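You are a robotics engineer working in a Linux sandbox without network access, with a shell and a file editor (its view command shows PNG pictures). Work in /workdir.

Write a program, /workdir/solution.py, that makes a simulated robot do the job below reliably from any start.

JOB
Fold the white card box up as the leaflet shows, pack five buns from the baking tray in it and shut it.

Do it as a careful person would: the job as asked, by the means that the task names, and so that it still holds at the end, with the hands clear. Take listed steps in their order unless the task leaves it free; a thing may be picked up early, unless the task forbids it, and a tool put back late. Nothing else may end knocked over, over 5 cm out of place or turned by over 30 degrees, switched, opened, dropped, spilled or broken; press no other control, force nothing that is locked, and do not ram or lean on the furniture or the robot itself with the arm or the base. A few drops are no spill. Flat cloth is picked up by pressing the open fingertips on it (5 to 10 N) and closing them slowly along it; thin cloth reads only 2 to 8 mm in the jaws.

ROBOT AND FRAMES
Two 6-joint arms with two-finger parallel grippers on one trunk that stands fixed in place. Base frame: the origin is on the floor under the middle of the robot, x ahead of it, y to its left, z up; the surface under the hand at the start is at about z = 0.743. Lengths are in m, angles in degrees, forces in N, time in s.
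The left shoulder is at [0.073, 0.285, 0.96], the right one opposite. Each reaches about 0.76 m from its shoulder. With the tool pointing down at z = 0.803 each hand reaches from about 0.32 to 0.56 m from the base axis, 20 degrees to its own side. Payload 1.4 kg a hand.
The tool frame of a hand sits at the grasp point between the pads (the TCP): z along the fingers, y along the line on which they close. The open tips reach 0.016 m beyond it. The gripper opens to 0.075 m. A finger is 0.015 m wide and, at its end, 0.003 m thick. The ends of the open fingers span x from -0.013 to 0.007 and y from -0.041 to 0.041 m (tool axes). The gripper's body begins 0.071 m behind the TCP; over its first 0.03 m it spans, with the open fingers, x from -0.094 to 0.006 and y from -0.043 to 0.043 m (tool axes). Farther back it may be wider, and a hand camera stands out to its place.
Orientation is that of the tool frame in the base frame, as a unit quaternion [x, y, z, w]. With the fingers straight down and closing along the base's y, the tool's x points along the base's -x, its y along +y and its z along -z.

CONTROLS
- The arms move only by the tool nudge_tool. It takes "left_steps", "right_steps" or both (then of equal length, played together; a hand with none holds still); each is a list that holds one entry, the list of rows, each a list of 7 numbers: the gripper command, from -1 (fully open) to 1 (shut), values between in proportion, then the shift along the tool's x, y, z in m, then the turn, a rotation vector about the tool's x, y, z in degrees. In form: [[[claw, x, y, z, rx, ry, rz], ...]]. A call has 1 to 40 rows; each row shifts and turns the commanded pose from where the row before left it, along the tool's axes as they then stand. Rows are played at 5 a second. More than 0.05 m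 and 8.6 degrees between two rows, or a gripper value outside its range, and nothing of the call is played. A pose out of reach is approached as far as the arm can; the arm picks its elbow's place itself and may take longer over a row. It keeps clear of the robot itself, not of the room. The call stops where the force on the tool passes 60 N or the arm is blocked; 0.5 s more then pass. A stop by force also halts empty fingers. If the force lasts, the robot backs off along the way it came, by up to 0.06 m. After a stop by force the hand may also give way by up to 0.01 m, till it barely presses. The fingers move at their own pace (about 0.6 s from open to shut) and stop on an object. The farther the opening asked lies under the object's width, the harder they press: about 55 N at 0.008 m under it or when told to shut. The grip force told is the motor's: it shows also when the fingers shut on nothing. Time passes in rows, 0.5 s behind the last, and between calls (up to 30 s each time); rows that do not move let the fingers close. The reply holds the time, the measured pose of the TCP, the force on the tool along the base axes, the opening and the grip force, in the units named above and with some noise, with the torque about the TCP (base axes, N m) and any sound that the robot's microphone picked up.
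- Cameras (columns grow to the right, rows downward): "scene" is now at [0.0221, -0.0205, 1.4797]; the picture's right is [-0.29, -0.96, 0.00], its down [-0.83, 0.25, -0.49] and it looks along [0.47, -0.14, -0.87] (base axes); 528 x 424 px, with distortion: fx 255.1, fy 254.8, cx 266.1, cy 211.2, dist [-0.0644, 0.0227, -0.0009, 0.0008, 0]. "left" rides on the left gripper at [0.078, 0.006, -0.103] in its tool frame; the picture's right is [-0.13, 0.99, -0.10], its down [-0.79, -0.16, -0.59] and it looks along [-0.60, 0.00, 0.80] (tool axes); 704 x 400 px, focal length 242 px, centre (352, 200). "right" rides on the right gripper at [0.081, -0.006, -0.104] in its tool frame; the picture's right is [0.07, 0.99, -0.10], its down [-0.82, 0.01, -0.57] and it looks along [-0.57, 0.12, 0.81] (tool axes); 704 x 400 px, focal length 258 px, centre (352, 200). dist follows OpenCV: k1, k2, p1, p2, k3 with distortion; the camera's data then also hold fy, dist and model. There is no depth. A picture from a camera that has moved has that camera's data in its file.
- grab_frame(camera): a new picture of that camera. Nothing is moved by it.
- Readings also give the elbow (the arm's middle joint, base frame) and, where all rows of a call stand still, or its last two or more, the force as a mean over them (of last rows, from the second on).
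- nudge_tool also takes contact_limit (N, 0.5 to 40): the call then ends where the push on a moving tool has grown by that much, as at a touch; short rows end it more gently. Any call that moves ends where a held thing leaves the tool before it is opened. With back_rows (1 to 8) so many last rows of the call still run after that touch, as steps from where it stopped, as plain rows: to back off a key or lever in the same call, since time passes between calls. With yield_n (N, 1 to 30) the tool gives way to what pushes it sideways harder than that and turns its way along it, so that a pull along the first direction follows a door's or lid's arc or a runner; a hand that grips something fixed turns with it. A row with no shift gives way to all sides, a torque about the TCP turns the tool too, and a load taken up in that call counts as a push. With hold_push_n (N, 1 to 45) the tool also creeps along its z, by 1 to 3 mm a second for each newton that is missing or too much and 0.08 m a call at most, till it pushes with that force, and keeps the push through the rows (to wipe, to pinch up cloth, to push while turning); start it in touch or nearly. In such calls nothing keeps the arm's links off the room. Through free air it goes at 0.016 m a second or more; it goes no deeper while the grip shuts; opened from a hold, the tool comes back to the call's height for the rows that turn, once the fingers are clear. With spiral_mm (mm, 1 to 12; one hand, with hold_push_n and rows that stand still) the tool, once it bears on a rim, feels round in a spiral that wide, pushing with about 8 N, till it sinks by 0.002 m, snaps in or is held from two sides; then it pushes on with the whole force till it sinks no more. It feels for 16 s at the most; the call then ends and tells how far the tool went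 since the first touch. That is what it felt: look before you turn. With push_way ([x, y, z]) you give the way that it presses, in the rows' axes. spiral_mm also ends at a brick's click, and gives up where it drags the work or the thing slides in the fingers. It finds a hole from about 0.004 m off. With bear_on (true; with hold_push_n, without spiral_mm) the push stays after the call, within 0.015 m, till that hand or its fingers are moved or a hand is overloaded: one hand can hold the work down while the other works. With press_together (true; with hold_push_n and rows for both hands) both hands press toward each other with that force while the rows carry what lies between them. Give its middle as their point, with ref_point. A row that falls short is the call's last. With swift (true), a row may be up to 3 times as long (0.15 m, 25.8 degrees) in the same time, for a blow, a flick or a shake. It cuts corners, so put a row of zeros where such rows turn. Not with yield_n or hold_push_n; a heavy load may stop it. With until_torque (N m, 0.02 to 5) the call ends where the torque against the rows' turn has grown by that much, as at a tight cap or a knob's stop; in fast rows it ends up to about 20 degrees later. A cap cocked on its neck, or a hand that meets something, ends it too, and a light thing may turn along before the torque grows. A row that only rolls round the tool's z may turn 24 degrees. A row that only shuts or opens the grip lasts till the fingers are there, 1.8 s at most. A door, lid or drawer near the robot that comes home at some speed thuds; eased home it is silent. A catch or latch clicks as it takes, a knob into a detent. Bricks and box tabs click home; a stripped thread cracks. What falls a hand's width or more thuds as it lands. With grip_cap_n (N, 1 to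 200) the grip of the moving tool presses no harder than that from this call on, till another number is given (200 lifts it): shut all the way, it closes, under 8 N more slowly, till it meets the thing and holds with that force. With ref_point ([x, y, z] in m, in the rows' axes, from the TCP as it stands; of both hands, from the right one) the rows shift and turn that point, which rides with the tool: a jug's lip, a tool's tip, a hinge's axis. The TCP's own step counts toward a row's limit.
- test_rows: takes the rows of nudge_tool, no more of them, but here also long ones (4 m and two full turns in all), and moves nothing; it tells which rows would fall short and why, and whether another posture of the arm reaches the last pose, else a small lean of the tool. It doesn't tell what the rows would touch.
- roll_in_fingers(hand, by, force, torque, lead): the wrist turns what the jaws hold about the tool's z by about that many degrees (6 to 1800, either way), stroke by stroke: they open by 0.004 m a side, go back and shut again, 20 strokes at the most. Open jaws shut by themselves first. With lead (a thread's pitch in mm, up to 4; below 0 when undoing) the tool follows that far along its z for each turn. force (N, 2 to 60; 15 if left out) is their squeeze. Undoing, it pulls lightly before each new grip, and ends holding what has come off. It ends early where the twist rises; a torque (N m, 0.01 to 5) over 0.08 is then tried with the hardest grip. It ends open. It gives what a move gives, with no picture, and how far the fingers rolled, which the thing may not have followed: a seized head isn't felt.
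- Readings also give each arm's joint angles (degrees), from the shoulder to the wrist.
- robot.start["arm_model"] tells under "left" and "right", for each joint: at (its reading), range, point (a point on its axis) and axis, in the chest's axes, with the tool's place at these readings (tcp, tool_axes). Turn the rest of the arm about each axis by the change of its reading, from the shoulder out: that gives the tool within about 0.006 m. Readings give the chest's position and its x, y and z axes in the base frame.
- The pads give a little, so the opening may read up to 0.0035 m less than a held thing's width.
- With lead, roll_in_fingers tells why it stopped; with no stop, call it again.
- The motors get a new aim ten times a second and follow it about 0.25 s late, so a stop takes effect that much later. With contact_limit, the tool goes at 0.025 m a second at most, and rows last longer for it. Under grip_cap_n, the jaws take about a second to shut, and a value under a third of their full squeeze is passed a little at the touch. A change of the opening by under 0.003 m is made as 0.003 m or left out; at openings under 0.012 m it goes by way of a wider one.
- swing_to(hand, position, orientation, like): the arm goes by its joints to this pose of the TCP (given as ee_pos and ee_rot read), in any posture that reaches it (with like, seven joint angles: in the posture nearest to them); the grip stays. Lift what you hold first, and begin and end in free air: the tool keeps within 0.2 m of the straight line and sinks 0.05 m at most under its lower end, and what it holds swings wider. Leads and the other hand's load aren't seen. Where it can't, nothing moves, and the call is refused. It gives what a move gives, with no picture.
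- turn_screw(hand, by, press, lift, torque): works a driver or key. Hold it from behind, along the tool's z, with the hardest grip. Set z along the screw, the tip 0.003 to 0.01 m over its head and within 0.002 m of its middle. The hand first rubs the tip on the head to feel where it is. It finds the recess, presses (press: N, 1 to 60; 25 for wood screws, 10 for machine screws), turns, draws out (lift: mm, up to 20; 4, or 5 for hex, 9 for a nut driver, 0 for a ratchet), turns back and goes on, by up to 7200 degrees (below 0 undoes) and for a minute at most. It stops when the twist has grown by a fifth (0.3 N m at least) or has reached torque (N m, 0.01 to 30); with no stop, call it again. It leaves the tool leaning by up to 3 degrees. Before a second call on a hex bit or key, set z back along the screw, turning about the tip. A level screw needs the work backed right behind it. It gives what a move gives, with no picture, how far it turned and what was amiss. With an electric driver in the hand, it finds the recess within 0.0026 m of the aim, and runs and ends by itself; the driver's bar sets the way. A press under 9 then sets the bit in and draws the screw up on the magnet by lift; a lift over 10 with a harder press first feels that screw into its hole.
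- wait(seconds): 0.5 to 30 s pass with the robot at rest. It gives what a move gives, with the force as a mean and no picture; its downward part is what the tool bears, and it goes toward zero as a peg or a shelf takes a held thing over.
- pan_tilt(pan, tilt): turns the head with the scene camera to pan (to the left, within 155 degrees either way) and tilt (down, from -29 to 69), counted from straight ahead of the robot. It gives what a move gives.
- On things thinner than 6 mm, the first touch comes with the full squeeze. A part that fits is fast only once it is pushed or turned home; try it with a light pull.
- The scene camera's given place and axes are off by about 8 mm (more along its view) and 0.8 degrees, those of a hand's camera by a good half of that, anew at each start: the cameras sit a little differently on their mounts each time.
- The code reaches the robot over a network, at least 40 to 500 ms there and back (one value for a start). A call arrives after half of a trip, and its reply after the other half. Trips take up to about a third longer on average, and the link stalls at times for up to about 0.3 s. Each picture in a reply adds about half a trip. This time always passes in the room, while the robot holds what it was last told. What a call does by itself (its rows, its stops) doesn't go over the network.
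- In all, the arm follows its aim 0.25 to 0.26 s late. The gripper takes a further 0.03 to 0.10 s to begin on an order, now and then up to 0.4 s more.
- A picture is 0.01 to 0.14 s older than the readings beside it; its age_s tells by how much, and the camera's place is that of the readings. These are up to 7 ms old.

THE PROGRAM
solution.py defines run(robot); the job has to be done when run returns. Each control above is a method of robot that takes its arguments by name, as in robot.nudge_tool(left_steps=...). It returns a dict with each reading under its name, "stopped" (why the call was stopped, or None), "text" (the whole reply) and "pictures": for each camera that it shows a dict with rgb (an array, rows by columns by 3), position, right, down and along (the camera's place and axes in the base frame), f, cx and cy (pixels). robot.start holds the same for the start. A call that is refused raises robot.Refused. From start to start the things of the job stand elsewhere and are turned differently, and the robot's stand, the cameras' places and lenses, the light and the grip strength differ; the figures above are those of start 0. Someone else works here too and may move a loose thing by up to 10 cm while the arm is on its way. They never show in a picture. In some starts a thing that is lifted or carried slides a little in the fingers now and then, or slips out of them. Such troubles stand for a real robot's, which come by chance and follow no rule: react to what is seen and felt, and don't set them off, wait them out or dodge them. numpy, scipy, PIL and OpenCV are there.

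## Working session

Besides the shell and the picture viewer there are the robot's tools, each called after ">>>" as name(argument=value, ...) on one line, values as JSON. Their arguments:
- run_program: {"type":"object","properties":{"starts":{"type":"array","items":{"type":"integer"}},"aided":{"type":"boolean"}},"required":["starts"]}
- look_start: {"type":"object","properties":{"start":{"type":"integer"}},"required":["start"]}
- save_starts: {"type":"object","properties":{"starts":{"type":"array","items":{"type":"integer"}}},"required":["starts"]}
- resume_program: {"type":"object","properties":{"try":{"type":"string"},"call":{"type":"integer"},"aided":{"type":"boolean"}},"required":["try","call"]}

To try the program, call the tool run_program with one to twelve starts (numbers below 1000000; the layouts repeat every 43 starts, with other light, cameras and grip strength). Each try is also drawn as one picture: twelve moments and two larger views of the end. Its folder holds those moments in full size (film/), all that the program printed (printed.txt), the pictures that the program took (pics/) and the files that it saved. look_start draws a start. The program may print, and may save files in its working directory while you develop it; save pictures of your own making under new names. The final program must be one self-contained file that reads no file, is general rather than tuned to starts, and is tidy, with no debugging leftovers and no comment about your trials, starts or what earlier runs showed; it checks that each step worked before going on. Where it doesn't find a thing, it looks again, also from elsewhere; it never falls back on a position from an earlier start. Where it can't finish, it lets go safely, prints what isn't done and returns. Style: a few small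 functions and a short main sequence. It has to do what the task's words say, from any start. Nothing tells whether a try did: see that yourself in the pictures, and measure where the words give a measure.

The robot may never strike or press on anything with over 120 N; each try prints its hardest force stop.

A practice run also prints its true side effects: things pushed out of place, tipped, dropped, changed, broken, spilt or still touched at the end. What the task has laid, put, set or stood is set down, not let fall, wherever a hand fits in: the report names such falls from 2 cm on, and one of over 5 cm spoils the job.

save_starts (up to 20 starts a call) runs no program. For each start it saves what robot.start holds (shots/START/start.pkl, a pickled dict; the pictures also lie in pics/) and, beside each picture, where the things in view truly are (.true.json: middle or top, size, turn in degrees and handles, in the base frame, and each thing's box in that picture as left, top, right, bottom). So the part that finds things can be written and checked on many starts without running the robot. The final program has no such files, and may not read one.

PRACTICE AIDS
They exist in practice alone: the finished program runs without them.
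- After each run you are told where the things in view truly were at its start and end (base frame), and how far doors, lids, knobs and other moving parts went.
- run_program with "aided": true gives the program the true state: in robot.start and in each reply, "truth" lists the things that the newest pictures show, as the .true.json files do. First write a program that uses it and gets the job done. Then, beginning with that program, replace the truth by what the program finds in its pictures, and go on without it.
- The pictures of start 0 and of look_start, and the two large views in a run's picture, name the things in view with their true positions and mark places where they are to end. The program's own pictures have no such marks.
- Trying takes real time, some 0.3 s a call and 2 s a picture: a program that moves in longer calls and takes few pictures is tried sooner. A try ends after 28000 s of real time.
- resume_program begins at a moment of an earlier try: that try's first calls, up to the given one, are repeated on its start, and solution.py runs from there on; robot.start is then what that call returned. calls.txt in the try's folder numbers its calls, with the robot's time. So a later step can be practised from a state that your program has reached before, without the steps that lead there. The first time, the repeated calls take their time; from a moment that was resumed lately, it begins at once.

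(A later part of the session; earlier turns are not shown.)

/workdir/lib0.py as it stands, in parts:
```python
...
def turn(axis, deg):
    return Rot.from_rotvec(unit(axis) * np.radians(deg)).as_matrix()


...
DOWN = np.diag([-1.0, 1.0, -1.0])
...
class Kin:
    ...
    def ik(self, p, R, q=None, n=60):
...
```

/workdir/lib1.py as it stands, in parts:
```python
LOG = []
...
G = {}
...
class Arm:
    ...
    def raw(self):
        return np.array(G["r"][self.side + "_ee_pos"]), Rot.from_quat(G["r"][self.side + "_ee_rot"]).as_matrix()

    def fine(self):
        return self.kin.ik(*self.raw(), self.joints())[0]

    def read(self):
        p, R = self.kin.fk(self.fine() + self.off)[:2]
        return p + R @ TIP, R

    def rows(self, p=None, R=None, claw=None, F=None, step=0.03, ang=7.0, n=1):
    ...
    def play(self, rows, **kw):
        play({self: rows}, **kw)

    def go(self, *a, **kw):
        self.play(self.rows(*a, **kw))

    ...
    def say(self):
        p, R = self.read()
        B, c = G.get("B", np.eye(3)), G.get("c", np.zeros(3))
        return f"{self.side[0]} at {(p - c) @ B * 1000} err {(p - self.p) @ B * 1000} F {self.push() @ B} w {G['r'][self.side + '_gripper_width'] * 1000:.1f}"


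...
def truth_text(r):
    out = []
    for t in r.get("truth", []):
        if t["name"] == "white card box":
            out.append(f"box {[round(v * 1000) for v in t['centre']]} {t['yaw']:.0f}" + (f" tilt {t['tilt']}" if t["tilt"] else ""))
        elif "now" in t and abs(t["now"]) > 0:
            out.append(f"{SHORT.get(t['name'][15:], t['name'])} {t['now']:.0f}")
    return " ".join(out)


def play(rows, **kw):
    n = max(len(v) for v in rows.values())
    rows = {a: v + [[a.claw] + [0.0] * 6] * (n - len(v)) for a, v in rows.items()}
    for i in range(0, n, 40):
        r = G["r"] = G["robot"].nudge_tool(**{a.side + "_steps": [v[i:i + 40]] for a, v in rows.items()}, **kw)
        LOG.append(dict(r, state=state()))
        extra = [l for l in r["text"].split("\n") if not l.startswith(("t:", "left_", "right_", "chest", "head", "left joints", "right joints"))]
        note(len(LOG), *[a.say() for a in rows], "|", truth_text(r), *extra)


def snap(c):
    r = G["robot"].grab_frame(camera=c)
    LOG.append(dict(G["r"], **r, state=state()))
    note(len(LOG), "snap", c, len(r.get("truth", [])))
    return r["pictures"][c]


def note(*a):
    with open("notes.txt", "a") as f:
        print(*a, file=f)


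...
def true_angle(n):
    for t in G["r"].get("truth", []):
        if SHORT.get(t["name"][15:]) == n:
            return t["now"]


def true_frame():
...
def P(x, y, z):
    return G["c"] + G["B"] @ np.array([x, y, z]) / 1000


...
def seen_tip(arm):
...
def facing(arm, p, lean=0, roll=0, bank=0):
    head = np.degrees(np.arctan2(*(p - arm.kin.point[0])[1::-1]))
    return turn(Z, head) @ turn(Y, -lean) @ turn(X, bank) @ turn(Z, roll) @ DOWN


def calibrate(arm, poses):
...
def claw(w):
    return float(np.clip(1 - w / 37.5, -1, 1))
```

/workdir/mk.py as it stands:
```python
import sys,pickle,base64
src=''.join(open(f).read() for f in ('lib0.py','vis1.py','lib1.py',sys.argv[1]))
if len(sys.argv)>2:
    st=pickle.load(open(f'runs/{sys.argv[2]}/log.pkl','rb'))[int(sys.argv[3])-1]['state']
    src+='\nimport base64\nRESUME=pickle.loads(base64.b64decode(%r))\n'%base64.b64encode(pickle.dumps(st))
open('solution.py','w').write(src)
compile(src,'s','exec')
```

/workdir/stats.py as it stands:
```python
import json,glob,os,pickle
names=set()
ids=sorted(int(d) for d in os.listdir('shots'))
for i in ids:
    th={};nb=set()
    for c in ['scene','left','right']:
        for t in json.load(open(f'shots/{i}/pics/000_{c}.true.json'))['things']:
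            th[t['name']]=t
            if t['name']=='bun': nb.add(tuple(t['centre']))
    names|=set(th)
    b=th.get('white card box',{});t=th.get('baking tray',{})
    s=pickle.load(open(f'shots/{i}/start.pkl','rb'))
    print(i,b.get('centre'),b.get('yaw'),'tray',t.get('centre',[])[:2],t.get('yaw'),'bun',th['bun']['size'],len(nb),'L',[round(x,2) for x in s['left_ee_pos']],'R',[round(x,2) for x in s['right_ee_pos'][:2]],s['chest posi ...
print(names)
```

View /workdir/runs/011_start23/film.png

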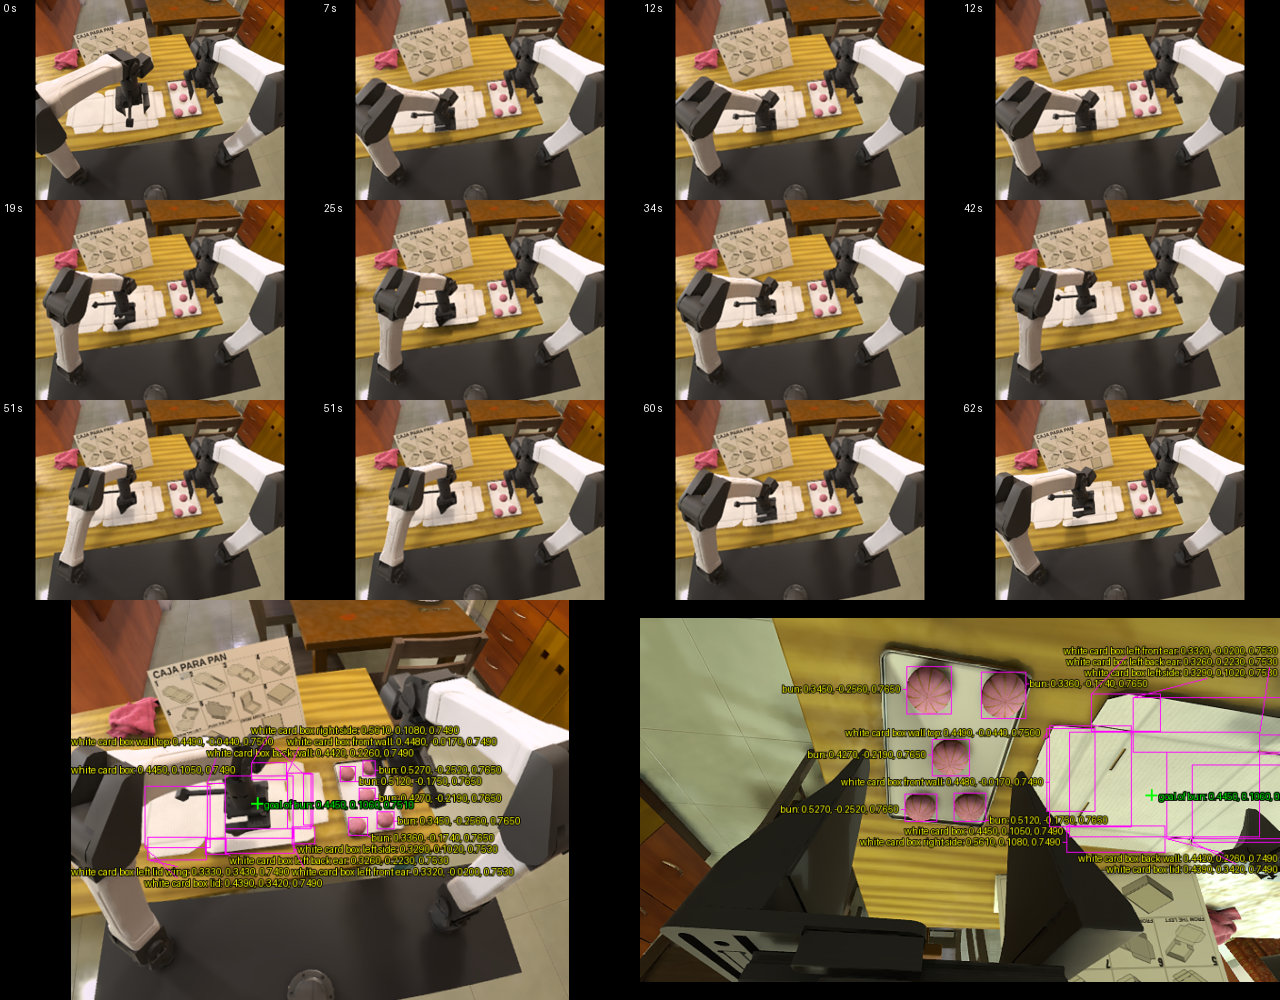

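View /workdir/start0/pics/000_scene.png

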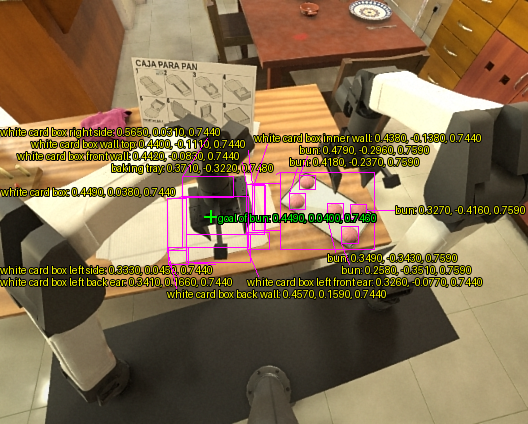

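```bash
cd /workdir && cat runs/011_start23/notes.txt | cut -c1-220 && cat runs/011_start26/notes.txt | cut -c1-220; python3 stats.py; ls v shots/0 shots/0/pics; cat shots/0/pics/*scene*.true.json | python3 -c "
import json,sys
d=json.load(sys.stdin)
for t in (d if isinstance(d,list) else d.get('things',d)): print(t)"
```

```text
1 l at [-30.   61.   82.6] err [-0.   1.   2.6] F [ 0.3 -0.4 -1.7] w 74.9 | box [410, 100, 749] 1
2 snap left 16
fit 303 0.43 [-0.6 -0.5  0.7] [ 2.4 -0.8  2.6]
3 l at [-110.4   90.6   79.7] err [-0.4  0.6 -0.3] F [0.2 0.1 0.3] w 74.9 | box [410, 100, 749] 1
4 snap left 16
fit 267 0.24 [0.  1.  1.2] [ 2.1 -1.6  2.1]
off [ 1.1  0.1 -0.1  0.1  2.7  3.2] 3.6718388605542
5 l at [-110.4   50.9   19.7] err [1.6 0.9 0.8] F [-0.2  0.  -0.2] w 66.1 | box [410, 100, 749] 1
6 snap left 16
fit 156 0.25 [ 1.2 -0.8 -0.3] [ 0.  -0.1 -0. ]
7 l at [-111.8   51.     0.2] err [ 0.2  1.  -1.6] F [ -0.5  -0.5 -13.5] w 65.7 | box [410, 100, 749] 1
8 l at [-111.    50.     0.7] err [ 1.  -0.  -0.2] F [ -0.4  -0.4 -14.7] w 61.6 | box [409, 100, 749] 1
9 l at [-111.2   50.7    1.1] err [ 0.8  0.7 -0.9] F [ -0.9  -0.7 -14. ] w 59.3 | box [410, 100, 749] 1 Ls 2
10 l at [-111.1   50.8    2.5] err [ 0.9  0.8 -0.9] F [ -0.6  -0.8 -14.3] w 59.3 | box [410, 100, 749] 1 Ls 6
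11 l at [-110.5   50.9    4.1] err [ 1.3  0.9 -0.8] F [ -0.7  -0.8 -14.2] w 58.9 | box [410, 100, 749] 1 Ls 9
12 l at [-109.9   50.6    6.6] err [ 0.   0.6 -0.9] F [ -0.6  -0.8 -14.3] w 54.3 | box [412, 99, 749] 1 Ls 15 Rs 0
13 l at [-108.4   50.7   10.1] err [ 0.5  0.7 -1. ] F [ -0.6  -0.7 -14.1] w 53.6 | box [412, 99, 749] 1 Ls 24 Rs 0
14 snap left 16
15 l at [-111.2   48.    38.7] err [-2.3 -2.  -2.3] F [0.6 0.2 1.3] w 74.5 | box [413, 99, 749] 1 Ls 6 Rs 0
16 l at [-120.    50.2    1.7] err [-4.5  0.2  0. ] F [  0.5   0.2 -10.6] w 74.5 | box [413, 99, 749] 1 Ls 6 Rs 0
17 l at [-115.3   49.9    2.5] err [-3.3 -0.1 -0.5] F [-0.  -0.1 -9.9] w 60.4 | box [411, 99, 749] 1 Ls 6 Rs 0
18 l at [-112.1   50.5   10.9] err [-4.6  0.5 -0.6] F [ 0.  -0.4 -8.9] w 51.3 | box [413, 99, 749] 1 Ls 27 fw 0 Rs 0
19 l at [-112.6   51.5   18.5] err [-23.9   1.5  13.8] F [  1.    0.6 -14.6] w 22.0 | box [423, 98, 749] 0 Ls 32 fw 0 Rs 0
20 l at [-96.3  50.2  18.6] err [-7.6  0.2 -1.1] F [1.4 0.1 0.8] w 74.9 | box [443, 104, 749] 1 Ls 8 LB 0 Lw 0 fw 0 Rs 0
21 l at [-92.9  40.7  20.6] err [-1.4  0.7 -0.9] F [0.1 0.  0.5] w 74.9 | box [443, 104, 749] 1 Ls 8 LB 0 fw 0 Lw 0 Rs 0
22 l at [-92.4  40.3  21.8] err [-0.9  0.3  0.3] F [ 0.2  0.  -0.3] w 0.0 | box [443, 104, 749] 1 Ls 8 LB 0 fw 0 Lw 0 Rs 0
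23 l at [-92.4  40.1  21.8] err [-0.9  0.1  0.3] F [ 0.2  0.  -0.3] w 74.9 | box [443, 104, 749] 1 Ls 8 LB 0 fw 0 Lw 0 Rs 0
24 l at [-86.6  40.   21.3] err [-0.2  0.   0.4] F [-0.1  0.1 -0. ] w 0.0 | box [443, 104, 749] 1 Ls 8 LB 0 fw 0 Rs 0 Lw 0
25 l at [-92.8  40.4  19.1] err [-1.3  0.4 -2.4] F [-0.  -0.1  1.4] w 74.9 | box [443, 104, 749] 1 Ls 8 LB 0 fw 0 Lw 0 Rs 0
26 l at [-82.1  38.7  19.7] err [-0.6 -1.3  0.9] F [-0.3  0.  -0.1] w 0.0 | box [443, 104, 749] 1 Ls 8 LB 0 fw 0 Rs 0 Lw 0
27 l at [-91.8  39.8  19.5] err [-0.3 -0.2 -2. ] F [ 0.2 -0.1  0.9] w 74.9 | box [445, 105, 749] 1 Ls 8 LB 0 fw 0 Lw 0 Rs 0
28 snap left 16
29 l at [-94.2  38.8  19.3] err [-0.6 -0.  -2.2] F [ 0.1 -0.1  1.1] w 74.9 | box [445, 105, 749] 1 Ls 8 LB 0 fw 0 Lw 0 Rs 0
30 l at [-94.5  40.9  86.4] err [-3.5  0.9 -3.6] F [-0.1 -0.1  2. ] w 74.9 | box [445, 105, 749] 1 Ls 8 LB 0 fw 0 Lw 0 Rs 0
1 r at [ -26.4 -472.8  263.7] err [ 2.1 -1.1  0.4] F [-0.   0.5 -0.6] w 75.0 | box [402, 148, 745] -10
2 l at [-29.2  58.8  81.2] err [ 0.8 -1.2  1.2] F [ 0.   0.1 -0.7] w 75.0 | box [402, 148, 745] -10
3 snap left 16
fit 315 0.4 [-0.3  1.4 -0.9] [1.5 1.1 0.2]
4 l at [-109.6  -14.4   80.3] err [0.4 0.6 0.3] F [ 0.2  0.1 -0.2] w 75.0 | box [402, 148, 745] -10
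5 snap left 16
fit 164 0.24 [ 2.7  5.6 -0.3] [2.1 0.2 0.2]
off [ 0.1  1.1 -1.1  1.4  1.3  0.2] 2.719590172867722
6 l at [-113.8  -55.2    2.1] err [-1.8 -0.2 -0.9] F [ 0.2  0.1 -3.4] w 66.0 | box [402, 148, 745] -10
7 l at [-134.6  -56.8    1.9] err [ 2.4 -1.8 -1.1] F [-1.4  0.  -2.8] w 66.0 | box [389, 146, 745] -12
8 l at [-137.6  -52.8   31.2] err [-0.6  2.2 -1.8] F [-0.3 -0.5  1.6] w 66.0 | box [388, 146, 745] -12
9 l at [-115.5  -53.9   27.4] err [-4.6  1.1 39.9] F [ 45.5   8.7 -80.7] w 62.0 | box [388, 146, 745] -12 left hand out of reach, approached as far as the arm can: row 4 (row 4: the arm would meet the robot's body; short
10 l at [-111.1  -54.    29.5] err [-5.4  1.  39. ] F [ 44.5   8.4 -77.3] w 50.0 | box [388, 146, 745] -12
11 l at [-106.   -54.7   31.9] err [-4.7  0.3 38.9] F [ 43.6   8.1 -74.8] w 40.0 | box [388, 146, 745] -12
12 l at [-102.7  -53.7   32.4] err [-5.7  1.3 36.9] F [ 42.    7.8 -71. ] w 30.0 | box [388, 146, 745] -12
13 l at [-97.7 -53.7  35. ] err [-5.   1.3 37. ] F [ 41.1   7.7 -69.3] w 20.0 | box [388, 146, 745] -12
14 l at [-93.5 -54.5  37. ] err [-5.2  0.5 36.5] F [ 40.3   7.4 -66.9] w 10.0 | box [388, 146, 745] -12
15 snap left 16
16 l at [-79.7 -58.7  45.8] err [ 9.3 -3.7 42.8] F [  7.6   3.2 -36.8] w 10.0 | box [388, 146, 745] -12
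17 l at [-78.  -58.7  59.7] err [11.  -3.7 41.7] F [  7.8   3.  -33.6] w 74.7 | box [388, 146, 745] -12
18 l at [-80.1  37.2  63.7] err [11.4 -2.8 42.2] F [  7.9   6.8 -41.5] w 74.7 | box [388, 146, 745] -12
19 l at [-79.4  38.1  64.3] err [12.1 -1.9 42.8] F [  7.9   6.9 -41.8] w 0.0 | box [388, 146, 745] -12
20 l at [-79.4  37.9  64.3] err [12.1 -2.1 42.8] F [  7.9   6.9 -41.8] w 74.5 | box [388, 146, 745] -12
21 l at [-74.   37.2  64.7] err [12.3 -2.8 43.9] F [ -0.4   5.3 -32.7] w 0.0 | box [388, 146, 745] -12
22 l at [-78.9  36.   64.5] err [12.6 -4.  43. ] F [  8.    7.  -42.3] w 75.0 | box [388, 146, 745] -12
23 l at [-69.7  37.3  62.5] err [11.8 -2.7 43.7] F [ -5.6   4.4 -26.1] w 0.0 | box [388, 146, 745] -12
24 l at [-78.4  36.9  64.9] err [13.1 -3.1 43.4] F [  8.    6.9 -42.2] w 74.5 | box [388, 146, 745] -12
25 snap left 16
26 l at [-78.7  36.9  64.8] err [12.8 -3.1 43.3] F [  8.    6.9 -42.2] w 74.5 | box [388, 146, 745] -12
27 l at [-71.   37.3 130. ] err [20.  -2.7 40. ] F [  7.5   5.4 -32.8] w 74.5 | box [388, 146, 745] -12
0 [0.449, 0.038, 0.744] -4.0 tray [0.371, -0.322] 125.0 bun [0.048, 0.05, 0.025] 5 L [0.27, 0.01, 0.96] R [0.31, -0.32] 0.9598 [255, 258, 242]
1 [0.439, 0.219, 0.732] -8.0 tray [0.429, -0.183] -9.0 bun [0.048, 0.05, 0.025] 5 L [0.32, 0.09, 0.94] R [0.36, -0.17] 0.9601 [285, 287, 245]
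2 [0.338, 0.261, 0.738] 18.0 tray [0.378, -0.099] 137.0 bun [0.051, 0.053, 0.024] 5 L [0.31, 0.12, 0.95] R [0.32, -0.09] 0.9601 [292, 292, 257]
3 [0.416, 0.176, 0.737] -8.0 tray [0.468, -0.168] 68.0 bun [0.052, 0.054, 0.025] 5 L [0.26, 0.08, 1.0] R [0.23, -0.49] 0.9601 [265, 262, 252]
4 [0.434, 0.125, 0.733] 23.0 tray [0.446, -0.297] -153.0 bun [0.046, 0.048, 0.026] 5 L [0.27, 0.04, 0.97] R [0.33, -0.27] 0.96 [315, 258, 274]
5 [0.449, 0.182, 0.736] -11.0 tray [0.482, -0.221] 39.0 bun [0.052, 0.055, 0.026] 5 L [0.27, 0.05, 0.98] R [0.34, -0.2] 0.9601 [251, 232, 244]
6 [0.484, 0.091, 0.738] 15.0 tray [0.413, -0.283] -157.0 bun [0.051, 0.054, 0.025] 5 L [0.27, 0.03, 0.95] R [0.31, -0.24] 0.96 [320, 255, 284]
7 [0.414, 0.245, 0.733] -1.0 tray [0.461, -0.153] -12.0 bun [0.052, 0.055, 0.026] 5 L [0.36, 0.15, 0.94] R [0.37, -0.14] 0.9599 [253, 294, 282]
8 [0.441, 0.195, 0.743] 11.0 tray [0.467, -0.178] 107.0 bun [0.05, 0.053, 0.027] 5 L [0.26, 0.08, 1.0] R [0.31, -0.55] 0.96 [248, 278, 248]
9 [0.345, 0.06, 0.748] 8.0 tray [0.32, -0.26] 81.0 bun [0.051, 0.054, 0.027] 5 L [0.27, 0.01, 0.96] R [0.27, -0.29] 0.9602 [290, 241, 242]
10 [0.42, 0.288, 0.738] -35.0 tray [0.405, -0.091] 0.0 bun [0.053, 0.056, 0.025] 5 L [0.3, 0.15, 0.99] R [0.32, -0.11] 0.9601 [246, 270, 249]
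11 [0.469, 0.291, 0.748] 7.0 tray [] None bun [0.048, 0.051, 0.027] 5 L [0.35, 0.19, 0.96] R [0.27, -0.46] 0.96 [267, 233, 282]
12 [0.513, 0.114, 0.745] 1.0 tray [0.459, -0.329] -104.0 bun [0.053, 0.056, 0.027] 5 L [0.27, 0.02, 0.96] R [0.24, -0.6] 0.9601 [305, 232, 275]
13 [0.37, 0.163, 0.739] -11.0 tray [0.42, -0.19] 107.0 bun [0.054, 0.056, 0.028] 5 L [0.27, 0.03, 0.95] R [0.33, -0.21] 0.96 [319, 284, 241]
14 [0.291, 0.188, 0.741] -2.0 tray [0.335, -0.219] 157.0 bun [0.049, 0.052, 0.026] 5 L [0.27, 0.03, 0.95] R [0.34, -0.27] 0.9599 [292, 264, 261]
15 [0.338, 0.195, 0.743] 2.0 tray [0.383, -0.169] -68.0 bun [0.048, 0.051, 0.024] 5 L [0.27, 0.06, 0.95] R [0.33, -0.22] 0.96 [297, 257, 271]
16 [0.357, 0.246, 0.732] -9.0 tray [0.386, -0.093] -86.0 bun [0.048, 0.05, 0.025] 5 L [0.31, 0.12, 0.94] R [0.31, -0.11] 0.9601 [238, 244, 261]
17 [0.428, 0.292, 0.749] -8.0 tray [] None bun [0.049, 0.051, 0.025] 5 L [0.35, 0.18, 0.96] R [0.26, -0.47] 0.9601 [315, 278, 255]
18 [0.494, 0.04, 0.751] -24.0 tray [] None bun [0.053, 0.056, 0.025] 5 L [0.27, 0.02, 0.96] R [0.19, -0.52] 0.9601 [267, 257, 293]
19 [0.448, 0.194, 0.734] -9.0 tray [0.441, -0.152] -60.0 bun [0.047, 0.05, 0.026] 5 L [0.27, 0.07, 1.0] R [0.35, -0.23] 0.9602 [277, 280, 233]
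20 [0.273, 0.279, 0.732] 8.0 tray [0.427, -0.092] -9.0 bun [0.049, 0.051, 0.025] 5 L [0.35, 0.19, 0.97] R [0.32, -0.08] 0.9601 [318, 248, 266]
21 [0.466, 0.193, 0.738] -29.0 tray [0.43, -0.175] -124.0 bun [0.051, 0.054, 0.026] 5 L [0.36, 0.15, 0.95] R [0.38, -0.19] 0.96 [264, 291, 250]
22 [0.502, 0.28, 0.732] 21.0 tray [0.458, -0.12] -115.0 bun [0.047, 0.05, 0.028] 5 L [0.31, 0.13, 0.99] R [0.26, -0.46] 0.9601 [316, 261, 238]
23 [0.41, 0.1, 0.749] 1.0 tray [0.438, -0.225] -89.0 bun [0.046, 0.048, 0.027] 5 L [0.27, 0.05, 0.96] R [0.31, -0.24] 0.96 [304, 282, 278]
24 [0.464, 0.272, 0.737] 21.0 tray [0.443, -0.153] 93.0 bun [0.048, 0.05, 0.027] 5 L [0.31, 0.11, 0.95] R [0.25, -0.48] 0.9599 [294, 288, 293]
25 [0.469, 0.213, 0.737] 12.0 tray [] None bun [0.048, 0.05, 0.027] 5 L [0.36, 0.17, 0.95] R [0.32, -0.54] 0.9601 [242, 232, 241]
26 [0.402, 0.148, 0.745] -10.0 tray [] None bun [0.049, 0.052, 0.026] 5 L [0.32, 0.1, 0.98] R [0.29, -0.16] 0.96 [317, 261, 280]
27 [0.477, -0.01, 0.743] 2.0 tray [0.525, -0.35] 4.0 bun [0.047, 0.05, 0.028] 5 L [0.27, -0.02, 0.98] R [0.32, -0.31] 0.9599 [309, 248, 287]
28 [0.538, 0.15, 0.745] 36.0 tray [] None bun [0.053, 0.056, 0.024] 5 L [0.31, 0.13, 0.96] R [0.31, -0.54] 0.96 [261, 279, 257]
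29 [0.449, 0.125, 0.748] 10.0 tray [0.438, -0.223] -174.0 bun [0.048, 0.051, 0.025] 5 L [0.27, 0.04, 0.96] R [0.36, -0.22] 0.96 [279, 261, 268]
30 [0.473, 0.163, 0.741] -16.0 tray [] None bun [0.053, 0.055, 0.025] 5 L [0.26, 0.07, 0.98] R [0.29, -0.56] 0.96 [280, 290, 289]
31 [0.452, 0.213, 0.734] 9.0 tray [0.46, -0.134] 74.0 bun [0.052, 0.054, 0.025] 5 L [0.3, 0.14, 0.99] R [0.35, -0.18] 0.96 [252, 234, 273]
32 [0.443, 0.144, 0.738] 1.0 tray [0.399, -0.237] 105.0 bun [0.046, 0.049, 0.028] 5 L [0.27, 0.01, 0.95] R [0.29, -0.26] 0.9601 [278, 272, 292]
33 [0.28, 0.274, 0.735] 4.0 tray [0.394, -0.105] -90.0 bun [0.049, 0.052, 0.025] 5 L [0.3, 0.15, 1.02] R [0.27, -0.44] 0.96 [280, 294, 261]
34 [0.36, 0.313, 0.736] 30.0 tray [0.439, -0.156] 110.0 bun [0.049, 0.052, 0.026] 5 L [0.36, 0.16, 0.95] R [0.36, -0.16] 0.9599 [268, 238, 234]
35 [0.476, 0.144, 0.743] -10.0 tray [0.551, -0.214] -57.0 bun [0.048, 0.05, 0.025] 5 L [0.26, 0.07, 1.0] R [0.34, -0.25] 0.9599 [323, 264, 236]
36 [0.425, 0.32, 0.75] 9.0 tray [] None bun [0.05, 0.053, 0.027] 5 L [0.31, 0.24, 0.99] R [0.29, -0.42] 0.96 [294, 257, 253]
37 [0.503, 0.263, 0.732] 18.0 tray [0.598, -0.149] 42.0 bun [0.048, 0.05, 0.025] 5 L [0.26, 0.07, 0.98] R [0.29, -0.16] 0.96 [300, 249, 285]
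38 [0.452, 0.233, 0.739] 16.0 tray [0.382, -0.166] 165.0 bun [0.052, 0.055, 0.027] 5 L [0.31, 0.11, 0.95] R [0.32, -0.53] 0.96 [232, 270, 262]
39 [0.382, 0.194, 0.735] 2.0 tray [] None bun [0.053, 0.056, 0.028] 5 L [0.3, 0.13, 0.98] R [0.25, -0.47] 0.96 [315, 255, 256]
40 [0.422, 0.095, 0.732] 20.0 tray [0.533, -0.212] 94.0 bun [0.053, 0.056, 0.027] 5 L [0.32, 0.09, 0.94] R [0.38, -0.32] 0.9601 [285, 241, 276]
41 [0.299, 0.17, 0.735] 0.0 tray [0.375, -0.18] 91.0 bun [0.047, 0.05, 0.026] 5 L [0.26, 0.08, 1.01] R [0.34, -0.19] 0.96 [251, 276, 275]
42 [0.447, 0.217, 0.74] -6.0 tray [0.458, -0.102] -94.0 bun [0.051, 0.053, 0.028] 5 L [0.36, 0.16, 0.95] R [0.31, -0.12] 0.9601 [251, 235, 236]
43 [0.449, 0.038, 0.744] -4.0 tray [0.371, -0.322] 125.0 bun [0.048, 0.05, 0.025] 5 L [0.27, -0.03, 0.98] R [0.31, -0.37] 0.9598 [258, 239, 261]
44 [0.439, 0.219, 0.732] -8.0 tray [0.429, -0.183] -9.0 bun [0.048, 0.05, 0.025] 5 L [0.32, 0.09, 0.94] R [0.36, -0.16] 0.96 [276, 265, 267]
45 [0.338, 0.261, 0.738] 18.0 tray [0.378, -0.099] 137.0 bun [0.051, 0.053, 0.024] 5 L [0.3, 0.14, 0.97] R [0.32, -0.09] 0.9601 [297, 243, 262]
{'white card box left front ear', 'white card box wall top', 'white card box lid flap', 'white card box lid', 'white card box left back ear', 'white card box back wall', 'white card box left lid wing', 'white card box right side', 'white card box front wall', 'white card box right front ear', 'white card box right back ear', 'bun', 'baking tray', 'white card box inside', 'white card box inner wall', 'white card box left side', 'white card box'}
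shots/0:
pics
start.pkl

shots/0/pics:
000_left.json
000_left.png
000_left.true.json
000_right.json
000_right.png
000_right.true.json
000_scene.json
000_scene.png
000_scene.true.json

v:
a.png
m0.png
m1.png
{'name': 'white card box', 'centre': [0.449, 0.038, 0.744], 'size': [0.183, 0.193, 0.003], 'yaw': -4.0, 'tilt': 0, 'foot_top_z': [0.743, 0.746], 'box': [182, 196, 248, 247]}
{'name': 'bun', 'centre': [0.418, -0.237, 0.759], 'size': [0.048, 0.05, 0.025], 'yaw': -158.0, 'tilt': 0, 'foot_top_z': [0.747, 0.772], 'box': [289, 193, 305, 209]}
{'name': 'white card box inside', 'top': [0.449, 0.04, 0.746], 'size': [0.156, 0.156], 'yaw': -4.0}
{'name': 'bun', 'centre': [0.327, -0.416, 0.759], 'size': [0.048, 0.05, 0.025], 'yaw': 102.0, 'tilt': 0, 'foot_top_z': [0.747, 0.772], 'box': [350, 204, 366, 218]}
{'name': 'bun', 'centre': [0.479, -0.296, 0.759], 'size': [0.048, 0.05, 0.025], 'yaw': 156.0, 'tilt': 0, 'foot_top_z': [0.747, 0.772], 'box': [299, 175, 315, 189]}
{'name': 'bun', 'centre': [0.349, -0.343, 0.759], 'size': [0.048, 0.05, 0.025], 'yaw': -112.0, 'tilt': 0, 'foot_top_z': [0.747, 0.772], 'box': [327, 203, 343, 218]}
{'name': 'bun', 'centre': [0.258, -0.351, 0.759], 'size': [0.048, 0.05, 0.025], 'yaw': -38.0, 'tilt': 0, 'foot_top_z': [0.747, 0.772], 'box': [341, 226, 358, 243]}
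{'name': 'baking tray', 'centre': [0.371, -0.322, 0.748], 'size': [0.16, 0.275, 0.009], 'yaw': 125.0, 'tilt': 0, 'foot_top_z': [0.743, 0.752], 'box': [280, 172, 374, 249]}
{'name': 'white card box left side', 'centre': [0.333, 0.045, 0.744], 'moves': 'turns', 'axis': [0.06, 1.0, 0.0], 'pivot': [0.358, 0.044, 0.744], 'now': 0.0, 'shut_open': [90.0, 0.0], 'box': [186, 234, 250, 262]}
{'name': 'white card box left front ear', 'centre': [0.326, -0.077, 0.744], 'handles': [[0.334, -0.1, 0.744]], 'moves': 'turns', 'axis': [-1.0, 0.06, 0.0], 'pivot': [0.327, -0.048, 0.744], 'now': -0.0, 'shut_open': [90.0, 0.0], 'box': [247, 232, 269, 249]}
{'name': 'white card box left back ear', 'centre': [0.341, 0.166, 0.744], 'handles': [[0.352, 0.186, 0.744]], 'moves': 'turns', 'axis': [1.0, -0.06, 0.0], 'pivot': [0.338, 0.139, 0.744], 'now': 0.0, 'shut_open': [90.0, 0.0], 'box': [168, 247, 188, 264]}
{'name': 'white card box front wall', 'centre': [0.442, -0.083, 0.744], 'moves': 'turns', 'axis': [-1.0, 0.06, 0.0], 'pivot': [0.443, -0.058, 0.744], 'now': -0.0, 'shut_open': [90.0, 0.0], 'box': [246, 184, 264, 234]}
{'name': 'white card box wall top', 'centre': [0.44, -0.111, 0.744], 'moves': 'turns', 'axis': [-1.0, 0.06, 0.0], 'pivot': [0.44, -0.107, 0.744], 'now': -0.0, 'shut_open': [90.0, 0.0], 'box': [252, 185, 265, 230]}
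{'name': 'white card box inner wall', 'centre': [0.438, -0.138, 0.744], 'handles': [[0.437, -0.154, 0.744]], 'moves': 'turns', 'axis': [-1.0, 0.06, 0.0], 'pivot': [0.44, -0.114, 0.744], 'now': 0.0, 'shut_open': [90.0, 0.0], 'box': [254, 183, 280, 230]}
{'name': 'white card box back wall', 'centre': [0.457, 0.159, 0.744], 'moves': 'turns', 'axis': [1.0, -0.06, 0.0], 'pivot': [0.455, 0.135, 0.744], 'now': -0.0, 'shut_open': [90.0, 0.0], 'box': [167, 198, 186, 250]}
{'name': 'white card box right side', 'centre': [0.565, 0.031, 0.744], 'moves': 'turns', 'axis': [-0.06, -1.0, 0.0], 'pivot': [0.54, 0.033, 0.744], 'now': 0.0, 'shut_open': [90.0, 0.0], 'box': [182, 176, 233, 197]}
```

```bash
cd /workdir && cat > reach.py <<'E'
from lib0 import *
import sys
st=pickle.load(open('shots/0/start.pkl','rb'))
K={s:Kin(st,s) for s in('left','right')}
print(K['left'].range, K['left'].at)
print(np.round(K['left'].point,3),np.round(K['left'].axis,2))
def ok(k,p,R):
    head=np.degrees(np.arctan2(*(p-k.point[0])[1::-1]))
    best=9
    for roll in (0,90,-90):
        q=k.at.copy(); q[5]=roll
        q,e=k.ik(p-R@[0,0,.016],R,q,40)
        if e<1e-3: return True
    return False
for c,yaw in (((.40,.1),0),((.40,.25),0)):
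  B=turn(Z,yaw);c=np.r_[c,.74]
  for side,y in(('left',50),('right',-50)):
    for s in(-1,1):
      for roll in(-90,90):
        for g in(-30,0,30):
          out=''
          for lean in range(-70,71,10):
            R=B@turn(Y,-lean)@turn(X,g)@turn(Z,roll)@DOWN
            out+='#' if ok(K[side],c+B@[s*.0915,y/1000,.01],R) else '.'
          if '#' in out: print(c[:2],side,s,roll,'g%3d'%g,out[:7],out[7],out[8:])
E
time python3 reach.py
```

```text
[[-148.  173.]
 [ -88.  118.]
 [   2.  175.]
 [ -88.   88.]
 [   2.  178.]
 [-118.  118.]] [48.92 26.58 77.03 76.14 90.17 48.77]
[[ 0.06   0.3    0.919]
 [ 0.073  0.285  0.96 ]
 [ 0.151  0.196  1.196]
 [ 0.317  0.006  1.197]
 [ 0.343 -0.024  1.123]
 [ 0.317  0.005  1.087]] [[ 0.    0.   -1.  ]
 [ 0.75  0.66  0.  ]
 [ 0.75  0.66  0.  ]
 [ 0.75  0.66  0.  ]
 [ 0.66 -0.75  0.  ]
 [-0.01  0.    1.  ]]
[0.4 0.1] left -1 -90 g-30 ..##### # ####...
[0.4 0.1] left -1 -90 g  0 ...#### # #######
[0.4 0.1] left -1 -90 g 30 ....### # #######
[0.4 0.1] left -1 90 g-30 .###### # ####...
[0.4 0.1] left -1 90 g  0 ..##### # ##.....
[0.4 0.1] left -1 90 g 30 ....#.. . .......
[0.4 0.1] left 1 -90 g-30 .....## # ######.
[0.4 0.1] left 1 -90 g  0 ......# # #######
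[0.4 0.1] left 1 -90 g 30 ....... . #######
[0.4 0.1] left 1 90 g-30 .....## # ######.
[0.4 0.1] left 1 90 g  0 ......# # ######.
[0.4 0.1] left 1 90 g 30 ....... . ......#
[0.4 0.1] right -1 -90 g 30 .#..... . .....#.
[0.4 0.1] right -1 90 g  0 .....## # #######
[0.4 0.1] right -1 90 g 30 ..##### # #######
[0.4 0.1] right 1 -90 g  0 ....... . ......#
[0.4 0.1] right 1 -90 g 30 ....... . ..#####
[0.4 0.1] right 1 90 g  0 ....... . .######
[0.4 0.1] right 1 90 g 30 ....... # #######
[0.4  0.25] left -1 -90 g-30 ..##### # ####...
[0.4  0.25] left -1 -90 g  0 ..##### # ###....
[0.4  0.25] left -1 -90 g 30 ..##### # #######
[0.4  0.25] left -1 90 g-30 ..##### # #######
[0.4  0.25] left -1 90 g  0 ..##### # ###....
[0.4  0.25] left -1 90 g 30 ..##### # ####...
[0.4  0.25] left 1 -90 g-30 ......# # ######.
[0.4  0.25] left 1 -90 g  0 .....## # ######.
[0.4  0.25] left 1 -90 g 30 ......# # #######
[0.4  0.25] left 1 90 g-30 ......# # #######
[0.4  0.25] left 1 90 g  0 .....## # ######.
[0.4  0.25] left 1 90 g 30 ......# # ######.
[0.4  0.25] right -1 -90 g 30 ....... . ......#
[0.4  0.25] right -1 90 g  0 ....... . .....##
[0.4  0.25] right -1 90 g 30 .....## # #######
[0.4  0.25] right 1 -90 g 30 ....... . .....##
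[0.4  0.25] right 1 90 g 30 ....... . .######
real	0m6.079s
user	0m6.195s
sys	0m0.040s
```

```bash
cd /workdir && python3 - <<'E'
s=open('lib1.py').read()
s=s.replace('''        note(len(LOG), *[a.say() for a in rows], "|", truth_text(r), *extra)
''','''        note(len(LOG), *[a.say() for a in rows], "|", truth_text(r), *extra)
        if r["stopped"] or "out of reach" in r["text"]:
            print("STOP", len(LOG), r["stopped"], extra[:1])
            for a in rows:
                a.cmd, a.F = a.raw(), np.zeros(3)
                a.p, a.R = a.read()
                a.q = a.fine() + a.off
            return
''')
s=s.replace('abs(t["now"]) > 0:','abs(t["now"]) > 0.9:')
open('lib1.py','w').write(s)
E
cat > e6.py <<'E'


def main(robot):
    L, R = Arm(robot, "left"), Arm(robot, "right")
    B, c = true_frame()
    Rl = lambda lean, g=0: G["B"] @ turn(Y, -lean) @ turn(X, g) @ turn(Z, -90) @ DOWN
    y = 50
    R.go([0.3, -0.45, 0.96])
    calibrate(L, [(P(-30, 60, 80), facing(L, c, 10)), (P(-60, y + 40, 80), Rl(0)), (P(100, y + 40, 80), Rl(0))])
    def about(finger, w, x, z, lean, F, **kw):
        Rt = Rl(lean)
        return L.rows(P(x, y, z) - Rt @ [0, finger * w / 2000, 0], Rt, claw(w), F=G["B"] @ F, **kw)
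    def grip(s, b, w, d=25, a=None, n=1, side=0):
        a = b if a is None else a
        u = lambda a: np.array([s * np.cos(np.radians(a)), 0, np.sin(np.radians(a))])
        return L.rows(P(*(np.array([s * 91.5, y, 1.5]) + d * u(a) + side * u(b + 90))), Rl(s * (b - 90)), claw(w), F=0, n=n)
    for s, name in ((1, "Rs"), (-1, "Ls")):
        true_frame()
        L.play(about(-s, 66, 79 * s, 90, -2 * s, [0, 0, 0]) + about(-s, 66, 79 * s, 25, -2 * s, [0, 0, 0]) + L.rows(n=2), grip_cap_n=200)
        t, _ = seen_tip(L)
        dc = L.read()[0] - t
        G["c"] = G["c"] + dc
        L.play(about(-s, 66, 79 * s, 3, -2 * s, [0, 0, 0], step=0.008) + L.rows(F=-15 * Z))
        L.play(about(-s, 60, 82 * s, 2, -2 * s, [0, 0, -15], n=3))
        for w, a, F in ((56, 0, 15), (56, 6, 15), (53, 20, 10), (53, 40, 8)) + ((53, 60, 8),) * (s > 0):
            L.play(about(-s, w, 84 * s, 2 + a / 30, s * a, [0, 0, -F], n=2))
        print(name, true_angle(name), end=" -> ")
        L.play(about(-s, 75, 84 * s, 4, s * a, [0, 0, -3], n=3) + L.rows(F=0) + L.rows(L.p - 0.05 * L.R[:, 2]))
        print(truth_text(G["r"]))
        L.go(n=25)
        print("later", true_angle(name))
        for top in (90, 110, 130, 150)[:4 if s > 0 else 3]:
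            true_frame()
            G["c"] = G["c"] + dc
            a = true_angle(name)
            b = max(a, 72 if s > 0 else 38)
            if b - a > 50:
                break
            side = 0 if a > 35 else 8
            L.play(grip(s, b, 40, 75, b) + grip(s, b, 40, 60, a, side=side) + grip(s, b, 40, 32, a, side=side))
            L.play(grip(s, b, 0, 30, n=6), grip_cap_n=30)
            L.play(grip(s, (b + top) / 2, 0, 30) + grip(s, top, 0, 30))
            print(top, true_angle(name), end=" -> ")
            L.play(grip(s, top - 20, 0, 30) + grip(s, top - 20, 60, 30, n=4) + grip(s, top - 20, 60, 80))
            print(truth_text(G["r"]))
        L.go(L.p + 0.03 * Z, n=25)
        print("later", true_angle(name))
E
python3 mk.py e6.py
```

```text
(no output)
```

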